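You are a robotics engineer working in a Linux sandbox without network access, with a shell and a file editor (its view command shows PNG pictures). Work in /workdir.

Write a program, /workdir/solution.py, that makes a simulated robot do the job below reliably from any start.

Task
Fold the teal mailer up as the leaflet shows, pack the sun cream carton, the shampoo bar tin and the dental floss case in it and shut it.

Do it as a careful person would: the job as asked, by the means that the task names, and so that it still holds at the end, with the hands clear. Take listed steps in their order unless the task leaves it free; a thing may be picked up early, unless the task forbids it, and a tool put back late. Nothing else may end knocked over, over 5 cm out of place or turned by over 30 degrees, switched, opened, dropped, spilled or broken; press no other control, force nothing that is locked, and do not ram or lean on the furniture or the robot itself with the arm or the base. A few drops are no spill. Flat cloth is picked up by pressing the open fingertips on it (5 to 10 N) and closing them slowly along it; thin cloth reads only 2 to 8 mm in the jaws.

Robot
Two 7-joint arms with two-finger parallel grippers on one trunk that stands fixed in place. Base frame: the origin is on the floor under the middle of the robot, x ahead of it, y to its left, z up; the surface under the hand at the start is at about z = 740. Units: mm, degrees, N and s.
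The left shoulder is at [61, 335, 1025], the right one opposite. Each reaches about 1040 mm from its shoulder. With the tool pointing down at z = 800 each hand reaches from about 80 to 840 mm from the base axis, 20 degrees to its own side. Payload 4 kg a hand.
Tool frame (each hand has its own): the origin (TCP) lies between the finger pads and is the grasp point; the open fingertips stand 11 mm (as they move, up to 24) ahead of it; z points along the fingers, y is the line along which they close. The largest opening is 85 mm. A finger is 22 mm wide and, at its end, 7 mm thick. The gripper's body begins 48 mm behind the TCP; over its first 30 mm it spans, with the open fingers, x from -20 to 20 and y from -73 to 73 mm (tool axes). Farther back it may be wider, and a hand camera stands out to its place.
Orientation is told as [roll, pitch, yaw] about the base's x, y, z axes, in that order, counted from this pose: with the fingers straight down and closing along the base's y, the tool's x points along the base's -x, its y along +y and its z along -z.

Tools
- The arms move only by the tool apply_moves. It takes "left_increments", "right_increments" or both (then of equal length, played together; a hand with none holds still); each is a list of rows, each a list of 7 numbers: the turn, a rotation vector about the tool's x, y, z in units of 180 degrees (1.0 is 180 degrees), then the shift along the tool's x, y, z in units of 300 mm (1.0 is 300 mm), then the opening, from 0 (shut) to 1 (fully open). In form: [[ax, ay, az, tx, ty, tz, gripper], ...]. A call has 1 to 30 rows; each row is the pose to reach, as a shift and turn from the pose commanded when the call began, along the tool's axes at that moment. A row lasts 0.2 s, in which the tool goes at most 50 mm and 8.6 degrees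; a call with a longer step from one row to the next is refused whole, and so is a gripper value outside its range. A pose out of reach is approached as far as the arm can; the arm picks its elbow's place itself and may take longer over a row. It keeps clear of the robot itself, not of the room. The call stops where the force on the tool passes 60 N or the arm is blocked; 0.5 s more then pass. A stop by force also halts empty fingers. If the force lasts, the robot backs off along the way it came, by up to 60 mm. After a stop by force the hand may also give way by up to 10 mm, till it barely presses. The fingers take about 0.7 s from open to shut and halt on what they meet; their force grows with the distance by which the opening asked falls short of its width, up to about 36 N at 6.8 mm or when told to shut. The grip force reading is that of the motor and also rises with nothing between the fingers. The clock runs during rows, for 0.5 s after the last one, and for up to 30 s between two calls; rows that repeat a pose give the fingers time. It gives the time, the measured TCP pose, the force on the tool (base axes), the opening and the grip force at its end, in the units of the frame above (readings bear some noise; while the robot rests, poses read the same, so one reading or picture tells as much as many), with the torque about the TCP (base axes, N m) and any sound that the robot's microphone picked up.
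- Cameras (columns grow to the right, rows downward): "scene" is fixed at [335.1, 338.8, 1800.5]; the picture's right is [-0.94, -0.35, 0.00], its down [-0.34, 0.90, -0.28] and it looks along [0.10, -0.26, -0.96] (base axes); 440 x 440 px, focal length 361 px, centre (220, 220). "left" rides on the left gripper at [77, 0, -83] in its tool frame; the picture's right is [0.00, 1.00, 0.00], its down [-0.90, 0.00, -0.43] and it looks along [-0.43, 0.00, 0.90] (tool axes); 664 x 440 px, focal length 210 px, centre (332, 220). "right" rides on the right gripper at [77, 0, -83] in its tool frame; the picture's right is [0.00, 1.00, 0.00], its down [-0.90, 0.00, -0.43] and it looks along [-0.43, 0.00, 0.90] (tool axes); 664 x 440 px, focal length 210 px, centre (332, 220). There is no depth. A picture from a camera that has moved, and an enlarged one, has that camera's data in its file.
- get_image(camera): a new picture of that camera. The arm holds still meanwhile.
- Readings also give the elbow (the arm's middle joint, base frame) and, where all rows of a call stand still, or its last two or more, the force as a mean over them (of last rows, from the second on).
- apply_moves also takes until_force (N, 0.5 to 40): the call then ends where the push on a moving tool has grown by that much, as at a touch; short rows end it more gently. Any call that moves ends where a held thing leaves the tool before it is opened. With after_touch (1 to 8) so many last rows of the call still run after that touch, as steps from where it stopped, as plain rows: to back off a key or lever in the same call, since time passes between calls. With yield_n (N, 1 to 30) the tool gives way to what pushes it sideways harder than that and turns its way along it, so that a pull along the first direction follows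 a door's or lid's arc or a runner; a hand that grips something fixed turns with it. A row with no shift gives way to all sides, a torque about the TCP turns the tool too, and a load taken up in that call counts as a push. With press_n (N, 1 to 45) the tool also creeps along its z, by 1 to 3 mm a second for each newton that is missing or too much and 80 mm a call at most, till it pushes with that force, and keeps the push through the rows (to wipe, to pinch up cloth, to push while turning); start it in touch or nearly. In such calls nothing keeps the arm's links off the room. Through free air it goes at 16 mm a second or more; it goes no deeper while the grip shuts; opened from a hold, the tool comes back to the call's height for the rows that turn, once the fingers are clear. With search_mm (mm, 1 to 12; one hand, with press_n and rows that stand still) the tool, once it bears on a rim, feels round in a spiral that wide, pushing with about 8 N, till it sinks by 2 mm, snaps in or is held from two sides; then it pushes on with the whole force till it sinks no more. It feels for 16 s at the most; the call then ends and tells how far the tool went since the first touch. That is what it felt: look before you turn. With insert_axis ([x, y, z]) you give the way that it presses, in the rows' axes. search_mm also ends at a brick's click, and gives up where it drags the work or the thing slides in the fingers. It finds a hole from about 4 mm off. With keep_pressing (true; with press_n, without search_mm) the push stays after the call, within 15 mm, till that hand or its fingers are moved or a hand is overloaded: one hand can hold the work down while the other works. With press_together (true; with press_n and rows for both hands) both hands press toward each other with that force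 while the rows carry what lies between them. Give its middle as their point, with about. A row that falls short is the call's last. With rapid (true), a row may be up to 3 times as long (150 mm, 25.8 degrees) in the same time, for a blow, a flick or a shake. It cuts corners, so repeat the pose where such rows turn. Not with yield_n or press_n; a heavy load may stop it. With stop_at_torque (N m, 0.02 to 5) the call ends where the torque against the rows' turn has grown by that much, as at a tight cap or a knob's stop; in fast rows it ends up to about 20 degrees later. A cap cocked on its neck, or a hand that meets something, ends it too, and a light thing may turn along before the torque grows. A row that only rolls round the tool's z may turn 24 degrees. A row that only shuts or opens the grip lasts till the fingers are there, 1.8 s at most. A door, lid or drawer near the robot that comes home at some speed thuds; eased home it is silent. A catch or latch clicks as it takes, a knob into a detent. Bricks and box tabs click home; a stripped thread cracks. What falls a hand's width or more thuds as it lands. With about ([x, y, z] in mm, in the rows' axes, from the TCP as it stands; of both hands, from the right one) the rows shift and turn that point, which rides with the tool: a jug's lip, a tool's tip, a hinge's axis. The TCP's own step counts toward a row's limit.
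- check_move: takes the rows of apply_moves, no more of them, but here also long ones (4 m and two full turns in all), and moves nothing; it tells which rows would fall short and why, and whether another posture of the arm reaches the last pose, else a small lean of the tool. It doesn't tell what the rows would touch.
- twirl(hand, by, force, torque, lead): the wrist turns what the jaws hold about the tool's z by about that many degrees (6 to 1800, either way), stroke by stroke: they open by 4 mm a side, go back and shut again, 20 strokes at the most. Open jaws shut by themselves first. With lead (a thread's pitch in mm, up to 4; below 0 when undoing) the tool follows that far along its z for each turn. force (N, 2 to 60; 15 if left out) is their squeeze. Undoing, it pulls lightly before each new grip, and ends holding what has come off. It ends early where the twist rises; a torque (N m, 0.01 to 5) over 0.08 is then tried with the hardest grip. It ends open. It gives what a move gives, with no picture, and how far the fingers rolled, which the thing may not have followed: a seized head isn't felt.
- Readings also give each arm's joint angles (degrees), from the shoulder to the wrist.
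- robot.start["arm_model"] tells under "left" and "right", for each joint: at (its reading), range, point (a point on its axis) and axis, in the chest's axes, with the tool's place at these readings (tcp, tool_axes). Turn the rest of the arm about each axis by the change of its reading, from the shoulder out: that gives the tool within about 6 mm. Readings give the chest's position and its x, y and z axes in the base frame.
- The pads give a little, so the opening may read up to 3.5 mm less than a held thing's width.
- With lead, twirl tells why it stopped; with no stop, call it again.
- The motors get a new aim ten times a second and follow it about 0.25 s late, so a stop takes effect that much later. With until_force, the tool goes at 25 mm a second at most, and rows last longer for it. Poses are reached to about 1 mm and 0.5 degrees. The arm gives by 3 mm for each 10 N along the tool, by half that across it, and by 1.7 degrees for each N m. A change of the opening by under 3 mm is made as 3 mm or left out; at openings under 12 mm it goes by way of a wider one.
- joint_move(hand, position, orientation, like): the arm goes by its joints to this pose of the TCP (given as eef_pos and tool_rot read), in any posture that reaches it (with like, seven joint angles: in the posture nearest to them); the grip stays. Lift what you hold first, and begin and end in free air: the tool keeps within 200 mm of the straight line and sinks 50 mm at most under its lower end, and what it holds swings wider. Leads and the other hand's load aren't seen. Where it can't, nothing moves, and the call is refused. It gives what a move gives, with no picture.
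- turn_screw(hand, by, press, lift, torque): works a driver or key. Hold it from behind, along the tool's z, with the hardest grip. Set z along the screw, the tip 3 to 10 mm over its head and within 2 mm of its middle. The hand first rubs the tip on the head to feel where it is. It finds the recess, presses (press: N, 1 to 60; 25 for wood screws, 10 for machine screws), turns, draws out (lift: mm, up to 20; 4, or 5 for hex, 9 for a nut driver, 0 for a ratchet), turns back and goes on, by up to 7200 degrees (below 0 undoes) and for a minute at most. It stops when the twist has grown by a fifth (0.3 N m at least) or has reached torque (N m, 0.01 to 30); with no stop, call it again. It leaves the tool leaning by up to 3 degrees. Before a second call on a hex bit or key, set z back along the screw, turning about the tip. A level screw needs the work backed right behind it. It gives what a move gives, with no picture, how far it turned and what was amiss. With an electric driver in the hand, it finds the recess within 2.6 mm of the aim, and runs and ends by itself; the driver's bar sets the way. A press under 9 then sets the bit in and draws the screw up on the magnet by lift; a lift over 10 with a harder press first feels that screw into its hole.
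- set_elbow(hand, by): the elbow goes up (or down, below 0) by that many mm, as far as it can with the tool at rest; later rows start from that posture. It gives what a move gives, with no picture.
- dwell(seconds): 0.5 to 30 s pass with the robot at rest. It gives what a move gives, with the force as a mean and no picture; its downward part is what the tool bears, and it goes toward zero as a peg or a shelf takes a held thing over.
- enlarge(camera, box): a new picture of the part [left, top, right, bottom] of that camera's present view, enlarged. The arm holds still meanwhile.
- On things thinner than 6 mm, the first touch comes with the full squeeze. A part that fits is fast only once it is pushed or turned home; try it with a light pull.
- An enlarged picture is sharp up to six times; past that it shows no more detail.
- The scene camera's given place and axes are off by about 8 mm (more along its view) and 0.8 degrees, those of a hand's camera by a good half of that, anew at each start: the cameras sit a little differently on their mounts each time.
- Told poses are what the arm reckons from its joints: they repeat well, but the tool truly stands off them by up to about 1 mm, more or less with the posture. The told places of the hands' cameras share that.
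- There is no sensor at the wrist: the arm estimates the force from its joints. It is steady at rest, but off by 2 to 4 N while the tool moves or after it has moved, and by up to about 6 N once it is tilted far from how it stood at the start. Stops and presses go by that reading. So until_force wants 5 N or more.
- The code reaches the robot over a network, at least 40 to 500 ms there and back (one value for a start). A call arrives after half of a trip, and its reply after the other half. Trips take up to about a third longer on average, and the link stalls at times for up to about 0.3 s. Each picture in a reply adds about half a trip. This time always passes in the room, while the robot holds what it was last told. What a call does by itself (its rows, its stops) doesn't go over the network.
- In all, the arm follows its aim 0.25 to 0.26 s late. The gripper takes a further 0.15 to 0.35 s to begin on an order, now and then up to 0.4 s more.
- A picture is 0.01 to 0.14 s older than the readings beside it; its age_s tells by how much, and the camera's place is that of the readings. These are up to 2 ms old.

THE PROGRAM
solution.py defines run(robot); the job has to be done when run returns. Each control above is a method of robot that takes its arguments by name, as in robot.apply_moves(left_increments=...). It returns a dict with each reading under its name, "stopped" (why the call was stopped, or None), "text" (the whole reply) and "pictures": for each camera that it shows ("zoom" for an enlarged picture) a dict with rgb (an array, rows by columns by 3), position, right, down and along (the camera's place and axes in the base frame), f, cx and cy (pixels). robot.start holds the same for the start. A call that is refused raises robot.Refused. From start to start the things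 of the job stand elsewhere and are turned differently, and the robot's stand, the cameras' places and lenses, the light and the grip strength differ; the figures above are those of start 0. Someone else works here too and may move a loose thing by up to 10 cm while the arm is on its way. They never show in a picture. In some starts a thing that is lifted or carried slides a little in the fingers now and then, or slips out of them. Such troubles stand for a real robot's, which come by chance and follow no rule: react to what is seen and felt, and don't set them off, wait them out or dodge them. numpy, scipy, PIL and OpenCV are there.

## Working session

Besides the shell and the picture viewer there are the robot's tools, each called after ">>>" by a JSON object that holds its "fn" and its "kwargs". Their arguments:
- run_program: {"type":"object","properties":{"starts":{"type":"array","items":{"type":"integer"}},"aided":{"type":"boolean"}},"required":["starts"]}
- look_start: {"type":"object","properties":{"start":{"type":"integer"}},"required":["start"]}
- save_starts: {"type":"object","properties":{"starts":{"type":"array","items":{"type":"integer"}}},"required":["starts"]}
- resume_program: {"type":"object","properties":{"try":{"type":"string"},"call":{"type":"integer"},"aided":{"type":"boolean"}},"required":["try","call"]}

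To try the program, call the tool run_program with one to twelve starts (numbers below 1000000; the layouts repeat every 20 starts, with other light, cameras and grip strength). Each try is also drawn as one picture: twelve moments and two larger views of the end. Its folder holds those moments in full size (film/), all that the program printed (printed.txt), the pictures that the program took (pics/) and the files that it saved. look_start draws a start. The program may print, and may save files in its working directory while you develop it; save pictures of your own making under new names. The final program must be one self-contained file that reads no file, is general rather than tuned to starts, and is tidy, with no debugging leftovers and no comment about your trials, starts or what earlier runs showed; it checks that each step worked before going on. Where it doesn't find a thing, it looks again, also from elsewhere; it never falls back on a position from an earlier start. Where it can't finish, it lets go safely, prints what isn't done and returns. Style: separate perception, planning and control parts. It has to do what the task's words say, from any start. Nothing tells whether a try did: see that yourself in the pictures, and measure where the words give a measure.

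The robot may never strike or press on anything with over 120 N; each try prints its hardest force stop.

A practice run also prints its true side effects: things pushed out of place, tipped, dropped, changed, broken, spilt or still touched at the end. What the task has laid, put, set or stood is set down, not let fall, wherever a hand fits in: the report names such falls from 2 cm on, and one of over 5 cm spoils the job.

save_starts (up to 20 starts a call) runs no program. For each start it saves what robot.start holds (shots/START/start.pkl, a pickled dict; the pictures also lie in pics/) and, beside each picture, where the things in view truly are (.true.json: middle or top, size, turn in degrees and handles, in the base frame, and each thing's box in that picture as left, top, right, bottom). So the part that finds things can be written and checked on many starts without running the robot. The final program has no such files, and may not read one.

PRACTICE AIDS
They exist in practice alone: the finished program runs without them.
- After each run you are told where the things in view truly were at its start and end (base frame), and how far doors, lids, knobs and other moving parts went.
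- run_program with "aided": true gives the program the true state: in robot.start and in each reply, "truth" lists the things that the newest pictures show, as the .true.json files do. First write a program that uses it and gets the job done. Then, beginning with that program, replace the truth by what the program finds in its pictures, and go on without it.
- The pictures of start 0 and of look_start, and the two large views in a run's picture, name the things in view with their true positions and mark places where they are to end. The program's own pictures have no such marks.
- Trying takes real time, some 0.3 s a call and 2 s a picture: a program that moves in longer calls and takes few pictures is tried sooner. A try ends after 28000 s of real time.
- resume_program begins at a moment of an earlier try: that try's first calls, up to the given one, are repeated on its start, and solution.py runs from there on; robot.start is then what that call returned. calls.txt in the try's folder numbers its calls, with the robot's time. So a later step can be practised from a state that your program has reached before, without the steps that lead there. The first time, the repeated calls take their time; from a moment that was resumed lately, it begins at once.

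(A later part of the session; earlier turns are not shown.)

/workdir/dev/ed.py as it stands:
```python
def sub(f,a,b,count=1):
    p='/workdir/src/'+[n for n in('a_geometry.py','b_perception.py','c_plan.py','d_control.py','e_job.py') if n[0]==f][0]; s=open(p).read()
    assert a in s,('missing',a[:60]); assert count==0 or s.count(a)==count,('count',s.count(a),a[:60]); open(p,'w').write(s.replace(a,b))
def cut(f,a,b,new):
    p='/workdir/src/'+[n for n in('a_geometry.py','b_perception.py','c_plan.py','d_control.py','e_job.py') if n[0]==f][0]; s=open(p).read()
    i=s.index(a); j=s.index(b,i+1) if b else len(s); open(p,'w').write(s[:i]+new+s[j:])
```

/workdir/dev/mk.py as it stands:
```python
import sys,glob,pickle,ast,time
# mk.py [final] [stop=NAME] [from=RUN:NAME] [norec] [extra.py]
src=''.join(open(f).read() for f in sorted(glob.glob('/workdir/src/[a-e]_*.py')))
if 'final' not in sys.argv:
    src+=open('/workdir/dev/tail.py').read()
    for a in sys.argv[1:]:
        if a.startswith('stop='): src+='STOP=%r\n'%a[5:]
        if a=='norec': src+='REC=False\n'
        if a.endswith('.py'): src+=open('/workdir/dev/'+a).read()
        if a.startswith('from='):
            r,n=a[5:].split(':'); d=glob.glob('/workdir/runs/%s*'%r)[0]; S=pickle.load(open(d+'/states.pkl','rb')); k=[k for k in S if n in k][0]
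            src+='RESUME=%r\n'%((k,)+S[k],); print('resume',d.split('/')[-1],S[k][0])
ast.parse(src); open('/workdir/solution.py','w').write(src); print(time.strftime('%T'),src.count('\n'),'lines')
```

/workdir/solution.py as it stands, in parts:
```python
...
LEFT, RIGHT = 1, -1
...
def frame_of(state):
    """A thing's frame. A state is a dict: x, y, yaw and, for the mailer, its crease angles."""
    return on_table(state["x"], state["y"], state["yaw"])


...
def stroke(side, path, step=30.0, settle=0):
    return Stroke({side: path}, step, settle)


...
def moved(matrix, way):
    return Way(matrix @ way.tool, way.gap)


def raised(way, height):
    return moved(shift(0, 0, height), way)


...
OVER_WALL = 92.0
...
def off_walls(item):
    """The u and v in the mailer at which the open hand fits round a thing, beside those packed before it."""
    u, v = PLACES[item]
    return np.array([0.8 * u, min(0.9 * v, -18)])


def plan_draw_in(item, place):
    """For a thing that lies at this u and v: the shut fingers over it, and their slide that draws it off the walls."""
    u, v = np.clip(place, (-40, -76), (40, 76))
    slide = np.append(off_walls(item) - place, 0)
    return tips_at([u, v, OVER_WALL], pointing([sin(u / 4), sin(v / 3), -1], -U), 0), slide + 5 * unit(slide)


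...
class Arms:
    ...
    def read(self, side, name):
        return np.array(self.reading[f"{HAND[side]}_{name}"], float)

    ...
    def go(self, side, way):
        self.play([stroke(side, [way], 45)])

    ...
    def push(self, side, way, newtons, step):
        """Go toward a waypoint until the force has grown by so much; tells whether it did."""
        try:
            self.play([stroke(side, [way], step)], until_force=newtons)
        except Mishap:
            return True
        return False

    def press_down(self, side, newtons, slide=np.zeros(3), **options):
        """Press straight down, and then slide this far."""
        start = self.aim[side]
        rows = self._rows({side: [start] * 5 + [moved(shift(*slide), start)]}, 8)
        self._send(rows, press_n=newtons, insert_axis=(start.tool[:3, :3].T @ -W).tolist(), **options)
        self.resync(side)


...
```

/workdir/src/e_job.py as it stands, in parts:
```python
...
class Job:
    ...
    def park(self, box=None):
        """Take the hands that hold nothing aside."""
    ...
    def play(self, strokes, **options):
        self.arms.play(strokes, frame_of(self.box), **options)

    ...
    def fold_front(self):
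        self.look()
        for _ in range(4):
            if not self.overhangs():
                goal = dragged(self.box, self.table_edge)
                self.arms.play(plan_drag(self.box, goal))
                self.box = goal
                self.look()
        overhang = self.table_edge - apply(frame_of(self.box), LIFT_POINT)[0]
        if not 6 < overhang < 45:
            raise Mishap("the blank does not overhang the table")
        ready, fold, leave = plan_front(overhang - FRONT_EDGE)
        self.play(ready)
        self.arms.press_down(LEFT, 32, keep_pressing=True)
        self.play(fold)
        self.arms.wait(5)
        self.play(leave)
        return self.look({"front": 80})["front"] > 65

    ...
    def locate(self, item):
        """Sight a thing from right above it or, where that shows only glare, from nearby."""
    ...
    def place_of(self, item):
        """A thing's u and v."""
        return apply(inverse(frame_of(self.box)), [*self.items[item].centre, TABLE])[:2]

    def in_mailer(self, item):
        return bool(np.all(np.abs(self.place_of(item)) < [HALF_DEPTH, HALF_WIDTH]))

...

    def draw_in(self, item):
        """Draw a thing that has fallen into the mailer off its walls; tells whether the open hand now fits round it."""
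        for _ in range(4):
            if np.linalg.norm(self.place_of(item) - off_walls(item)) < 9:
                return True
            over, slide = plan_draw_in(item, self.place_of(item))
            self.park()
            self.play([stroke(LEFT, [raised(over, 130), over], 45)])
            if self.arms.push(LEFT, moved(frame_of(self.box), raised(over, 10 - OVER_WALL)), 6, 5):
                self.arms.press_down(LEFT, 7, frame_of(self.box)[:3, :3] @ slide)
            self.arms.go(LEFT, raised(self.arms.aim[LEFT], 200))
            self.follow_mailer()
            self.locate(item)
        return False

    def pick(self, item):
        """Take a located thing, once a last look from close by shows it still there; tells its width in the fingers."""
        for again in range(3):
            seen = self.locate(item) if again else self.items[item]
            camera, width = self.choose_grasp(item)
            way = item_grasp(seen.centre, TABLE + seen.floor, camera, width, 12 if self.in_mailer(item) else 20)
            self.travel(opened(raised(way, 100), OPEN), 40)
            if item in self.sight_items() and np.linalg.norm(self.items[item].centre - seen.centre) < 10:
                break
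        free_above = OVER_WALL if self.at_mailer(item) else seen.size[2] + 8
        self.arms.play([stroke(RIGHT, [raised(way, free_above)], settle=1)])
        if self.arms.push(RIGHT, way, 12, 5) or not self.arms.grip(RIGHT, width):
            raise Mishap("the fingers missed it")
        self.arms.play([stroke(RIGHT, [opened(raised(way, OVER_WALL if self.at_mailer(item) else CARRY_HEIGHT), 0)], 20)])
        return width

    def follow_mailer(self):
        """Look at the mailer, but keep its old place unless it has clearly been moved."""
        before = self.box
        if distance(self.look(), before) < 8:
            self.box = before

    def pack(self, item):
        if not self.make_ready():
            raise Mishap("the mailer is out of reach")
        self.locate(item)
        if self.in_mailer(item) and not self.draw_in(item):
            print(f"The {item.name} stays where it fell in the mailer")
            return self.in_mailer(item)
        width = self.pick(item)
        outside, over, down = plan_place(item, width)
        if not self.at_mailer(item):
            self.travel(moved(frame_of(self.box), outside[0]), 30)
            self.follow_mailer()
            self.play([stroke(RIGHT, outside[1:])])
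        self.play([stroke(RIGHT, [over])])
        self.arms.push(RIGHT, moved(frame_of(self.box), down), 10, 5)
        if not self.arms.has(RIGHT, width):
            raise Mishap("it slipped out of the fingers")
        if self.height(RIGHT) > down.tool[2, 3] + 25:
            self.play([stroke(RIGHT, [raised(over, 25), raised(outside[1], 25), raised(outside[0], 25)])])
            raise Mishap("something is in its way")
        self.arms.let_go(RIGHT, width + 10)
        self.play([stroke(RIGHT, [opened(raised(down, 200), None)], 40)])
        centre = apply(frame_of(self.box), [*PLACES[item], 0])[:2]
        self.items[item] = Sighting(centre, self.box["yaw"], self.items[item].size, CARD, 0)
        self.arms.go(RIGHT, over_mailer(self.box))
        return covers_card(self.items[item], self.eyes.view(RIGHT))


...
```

```bash
cd /workdir/dev; cat > /tmp/e.py <<'E'
from ed import *
cut('e','    def draw_in','    def pick(','''    def hemmed_in(self, item):
        """Whether a thing has fallen into the mailer where the open hand may not fit round it."""
        return self.in_mailer(item) and np.linalg.norm(self.place_of(item) - off_walls(item)) > 9

    def draw_in(self, item):
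        """Press a fingertip on a thing in the mailer and slide it away from the walls."""
        over, slide = plan_draw_in(item, self.place_of(item))
        self.park()
        self.play([stroke(LEFT, [raised(over, 130), over], 45)])
        if self.arms.push(LEFT, moved(frame_of(self.box), raised(over, 10 - OVER_WALL)), 6, 5):
            self.arms.press_down(LEFT, 7, frame_of(self.box)[:3, :3] @ slide)
        self.arms.go(LEFT, raised(self.arms.aim[LEFT], 200))
        self.follow_mailer()
        self.locate(item)

''')
sub('e','''        if self.in_mailer(item) and not self.draw_in(item):
            print(f"The {item.name} stays where it fell in the mailer")
            return self.in_mailer(item)
''','''        for _ in range(4):
            if self.hemmed_in(item):
                self.draw_in(item)
        if self.hemmed_in(item):
            print(f"The {item.name} stays where it fell in the mailer")
            return True
''')
E
PYTHONPATH=. python3 /tmp/e.py; python3 mk.py final; cd ..; python3 -m pyflakes solution.py 2>&1 | head; awk 'length>125{print FILENAME": "FNR": "length}' solution.py; python3 - <<'E'
import ast,re
s=open('/workdir/solution.py').read(); t=ast.parse(s)
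names=[n.name for n in ast.walk(t) if isinstance(n,(ast.FunctionDef,ast.ClassDef))]+[x.id for n in t.body if isinstance(n,ast.Assign) for tg in n.targets for x in ast.walk(tg) if isinstance(x,ast.Name)]
print('unused:',[n for n in set(names) if len(re.findall(r'\b'+n+r'\b',s))<2])
print(re.findall(r'open\(|truth|pickle|start \d|trial',s))
E
sed -n '/---- Packing/,$p' src/e_job.py
```

```text
11:00:31 1649 lines
python3.13: No module named pyflakes
unused: []
['trial', 'trial', 'trial', 'trial', 'trial', 'trial', 'trial', 'trial', 'trial', 'trial', 'trial']
    # ---- Packing ----------------------------------------------------------------------

    def make_ready(self):
        """Have the mailer stand free where the right hand reaches into it."""
        if self.holder or distance(self.box, PACKING_PLACE) > 25:
            self.carry(self.holder or LEFT, **PACKING_PLACE)
            self.release()
            self.look()
        return distance(self.box, PACKING_PLACE) <= 25

    def obstacles(self):
        return MAILER.border_points(MAILER.places(self.box))

    def travel(self, goal, step=45.0):
        """Take the right hand to a waypoint (base frame), clear of the mailer."""
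        self.arms.play([stroke(RIGHT, route(self.arms.aim[RIGHT], goal, self.obstacles()), step)])

    def sight_items(self):
        """Note every thing that the right hand sees on the table, and tell which these are."""
        view, found = self.eyes.view(RIGHT), set()
        for item in PLACES:
            for seen in sight_item(item, view):
                if seen.misfit < 0.38 and self.table_edge < seen.centre[0] < 800 and abs(seen.centre[1]) < 600:
                    self.items[item] = seen
                    found.add(item)
                    break
        return found

    def find(self, item):
        """Look for a thing from one place after another."""
        for way in [*ITEM_LOOKOUTS, over_mailer(self.box), over_mailer(self.box, 70)]:
            self.travel(way)
            if item in self.sight_items():
                return
        raise Mishap("it is nowhere to be seen")

    def choose_grasp(self, item):
        others = [outline_points(seen) for other, seen in self.items.items() if other != item]
        return choose_grasp(item, self.items[item], np.vstack([self.obstacles(), *others]),
                            180 if self.in_mailer(item) else 90)

    def locate(self, item):
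        """Sight a thing from right above it or, where that shows only glare, from nearby."""
        if item not in self.items:
            self.find(item)
        for _ in range(4):
            before = self.items[item]
            way = above(before, self.choose_grasp(item)[0], self.box)
            for aside in (0, 70):
                self.travel(moved(shift(0, -aside, 0), way))
                if item in self.sight_items():
                    break
            else:
                self.find(item)
            if np.linalg.norm(self.items[item].centre - before.centre) < 15:
                break
        return self.items[item]

    def place_of(self, item):
        """A thing's u and v."""
        return apply(inverse(frame_of(self.box)), [*self.items[item].centre, TABLE])[:2]

    def in_mailer(self, item):
        return bool(np.all(np.abs(self.place_of(item)) < [HALF_DEPTH, HALF_WIDTH]))

    def at_mailer(self, item):
        u, v = self.place_of(item)
        return abs(u) < 160 and v > -190

    def hemmed_in(self, item):
        """Whether a thing has fallen into the mailer where the open hand may not fit round it."""
        return self.in_mailer(item) and np.linalg.norm(self.place_of(item) - off_walls(item)) > 9

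    def draw_in(self, item):
        """Press a fingertip on a thing in the mailer and slide it away from the walls."""
        over, slide = plan_draw_in(item, self.place_of(item))
        self.park()
        self.play([stroke(LEFT, [raised(over, 130), over], 45)])
        if self.arms.push(LEFT, moved(frame_of(self.box), raised(over, 10 - OVER_WALL)), 6, 5):
            self.arms.press_down(LEFT, 7, frame_of(self.box)[:3, :3] @ slide)
        self.arms.go(LEFT, raised(self.arms.aim[LEFT], 200))
        self.follow_mailer()
        self.locate(item)

    def pick(self, item):
        """Take a located thing, once a last look from close by shows it still there; tells its width in the fingers."""
        for again in range(3):
            seen = self.locate(item) if again else self.items[item]
            camera, width = self.choose_grasp(item)
            way = item_grasp(seen.centre, TABLE + seen.floor, camera, width, 12 if self.in_mailer(item) else 20)
            self.travel(opened(raised(way, 100), OPEN), 40)
            if item in self.sight_items() and np.linalg.norm(self.items[item].centre - seen.centre) < 10:
                break
        free_above = OVER_WALL if self.at_mailer(item) else seen.size[2] + 8
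        self.arms.play([stroke(RIGHT, [raised(way, free_above)], settle=1)])
        if self.arms.push(RIGHT, way, 12, 5) or not self.arms.grip(RIGHT, width):
            raise Mishap("the fingers missed it")
        self.arms.play([stroke(RIGHT, [opened(raised(way, OVER_WALL if self.at_mailer(item) else CARRY_HEIGHT), 0)], 20)])
        return width

    def follow_mailer(self):
        """Look at the mailer, but keep its old place unless it has clearly been moved."""
        before = self.box
        if distance(self.look(), before) < 8:
            self.box = before

    def pack(self, item):
        if not self.make_ready():
            raise Mishap("the mailer is out of reach")
        self.locate(item)
        for _ in range(4):
            if self.hemmed_in(item):
                self.draw_in(item)
        if self.hemmed_in(item):
            print(f"The {item.name} stays where it fell in the mailer")
            return True
        width = self.pick(item)
        outside, over, down = plan_place(item, width)
        if not self.at_mailer(item):
            self.travel(moved(frame_of(self.box), outside[0]), 30)
            self.follow_mailer()
            self.play([stroke(RIGHT, outside[1:])])
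        self.play([stroke(RIGHT, [over])])
        self.arms.push(RIGHT, moved(frame_of(self.box), down), 10, 5)
        if not self.arms.has(RIGHT, width):
            raise Mishap("it slipped out of the fingers")
        if self.height(RIGHT) > down.tool[2, 3] + 25:
            self.play([stroke(RIGHT, [raised(over, 25), raised(outside[1], 25), raised(outside[0], 25)])])
            raise Mishap("something is in its way")
        self.arms.let_go(RIGHT, width + 10)
        self.play([stroke(RIGHT, [opened(raised(down, 200), None)], 40)])
        centre = apply(frame_of(self.box), [*PLACES[item], 0])[:2]
        self.items[item] = Sighting(centre, self.box["yaw"], self.items[item].size, CARD, 0)
        self.arms.go(RIGHT, over_mailer(self.box))
        return covers_card(self.items[item], self.eyes.view(RIGHT))


def run(robot):
    Job(robot).run()
```

```bash
cd /workdir/dev; sed -i 's/\btrials\b/candidates/g; s/\btrial\b/candidate/g' ../src/b_perception.py; grep -n "candidate" ../src/b_perception.py; python3 mk.py final; cp -r ../src /tmp/src_070; md5sum ../solution.py
```

```text
217:            candidates = [{**state, name: state[name] + sign * size}
219:            scores = [overlap(candidate, views) for candidate in candidates]
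222:            best, state = max(scores), candidates[int(np.argmax(scores))]
231:    def sweep(candidates):
232:        best = max(({**state, **candidate} for candidate in candidates), key=lambda candidate: overlap(candidate, views))
11:00:44 1649 lines
8b721e01f199793e18a1259195246552  ../solution.py
```

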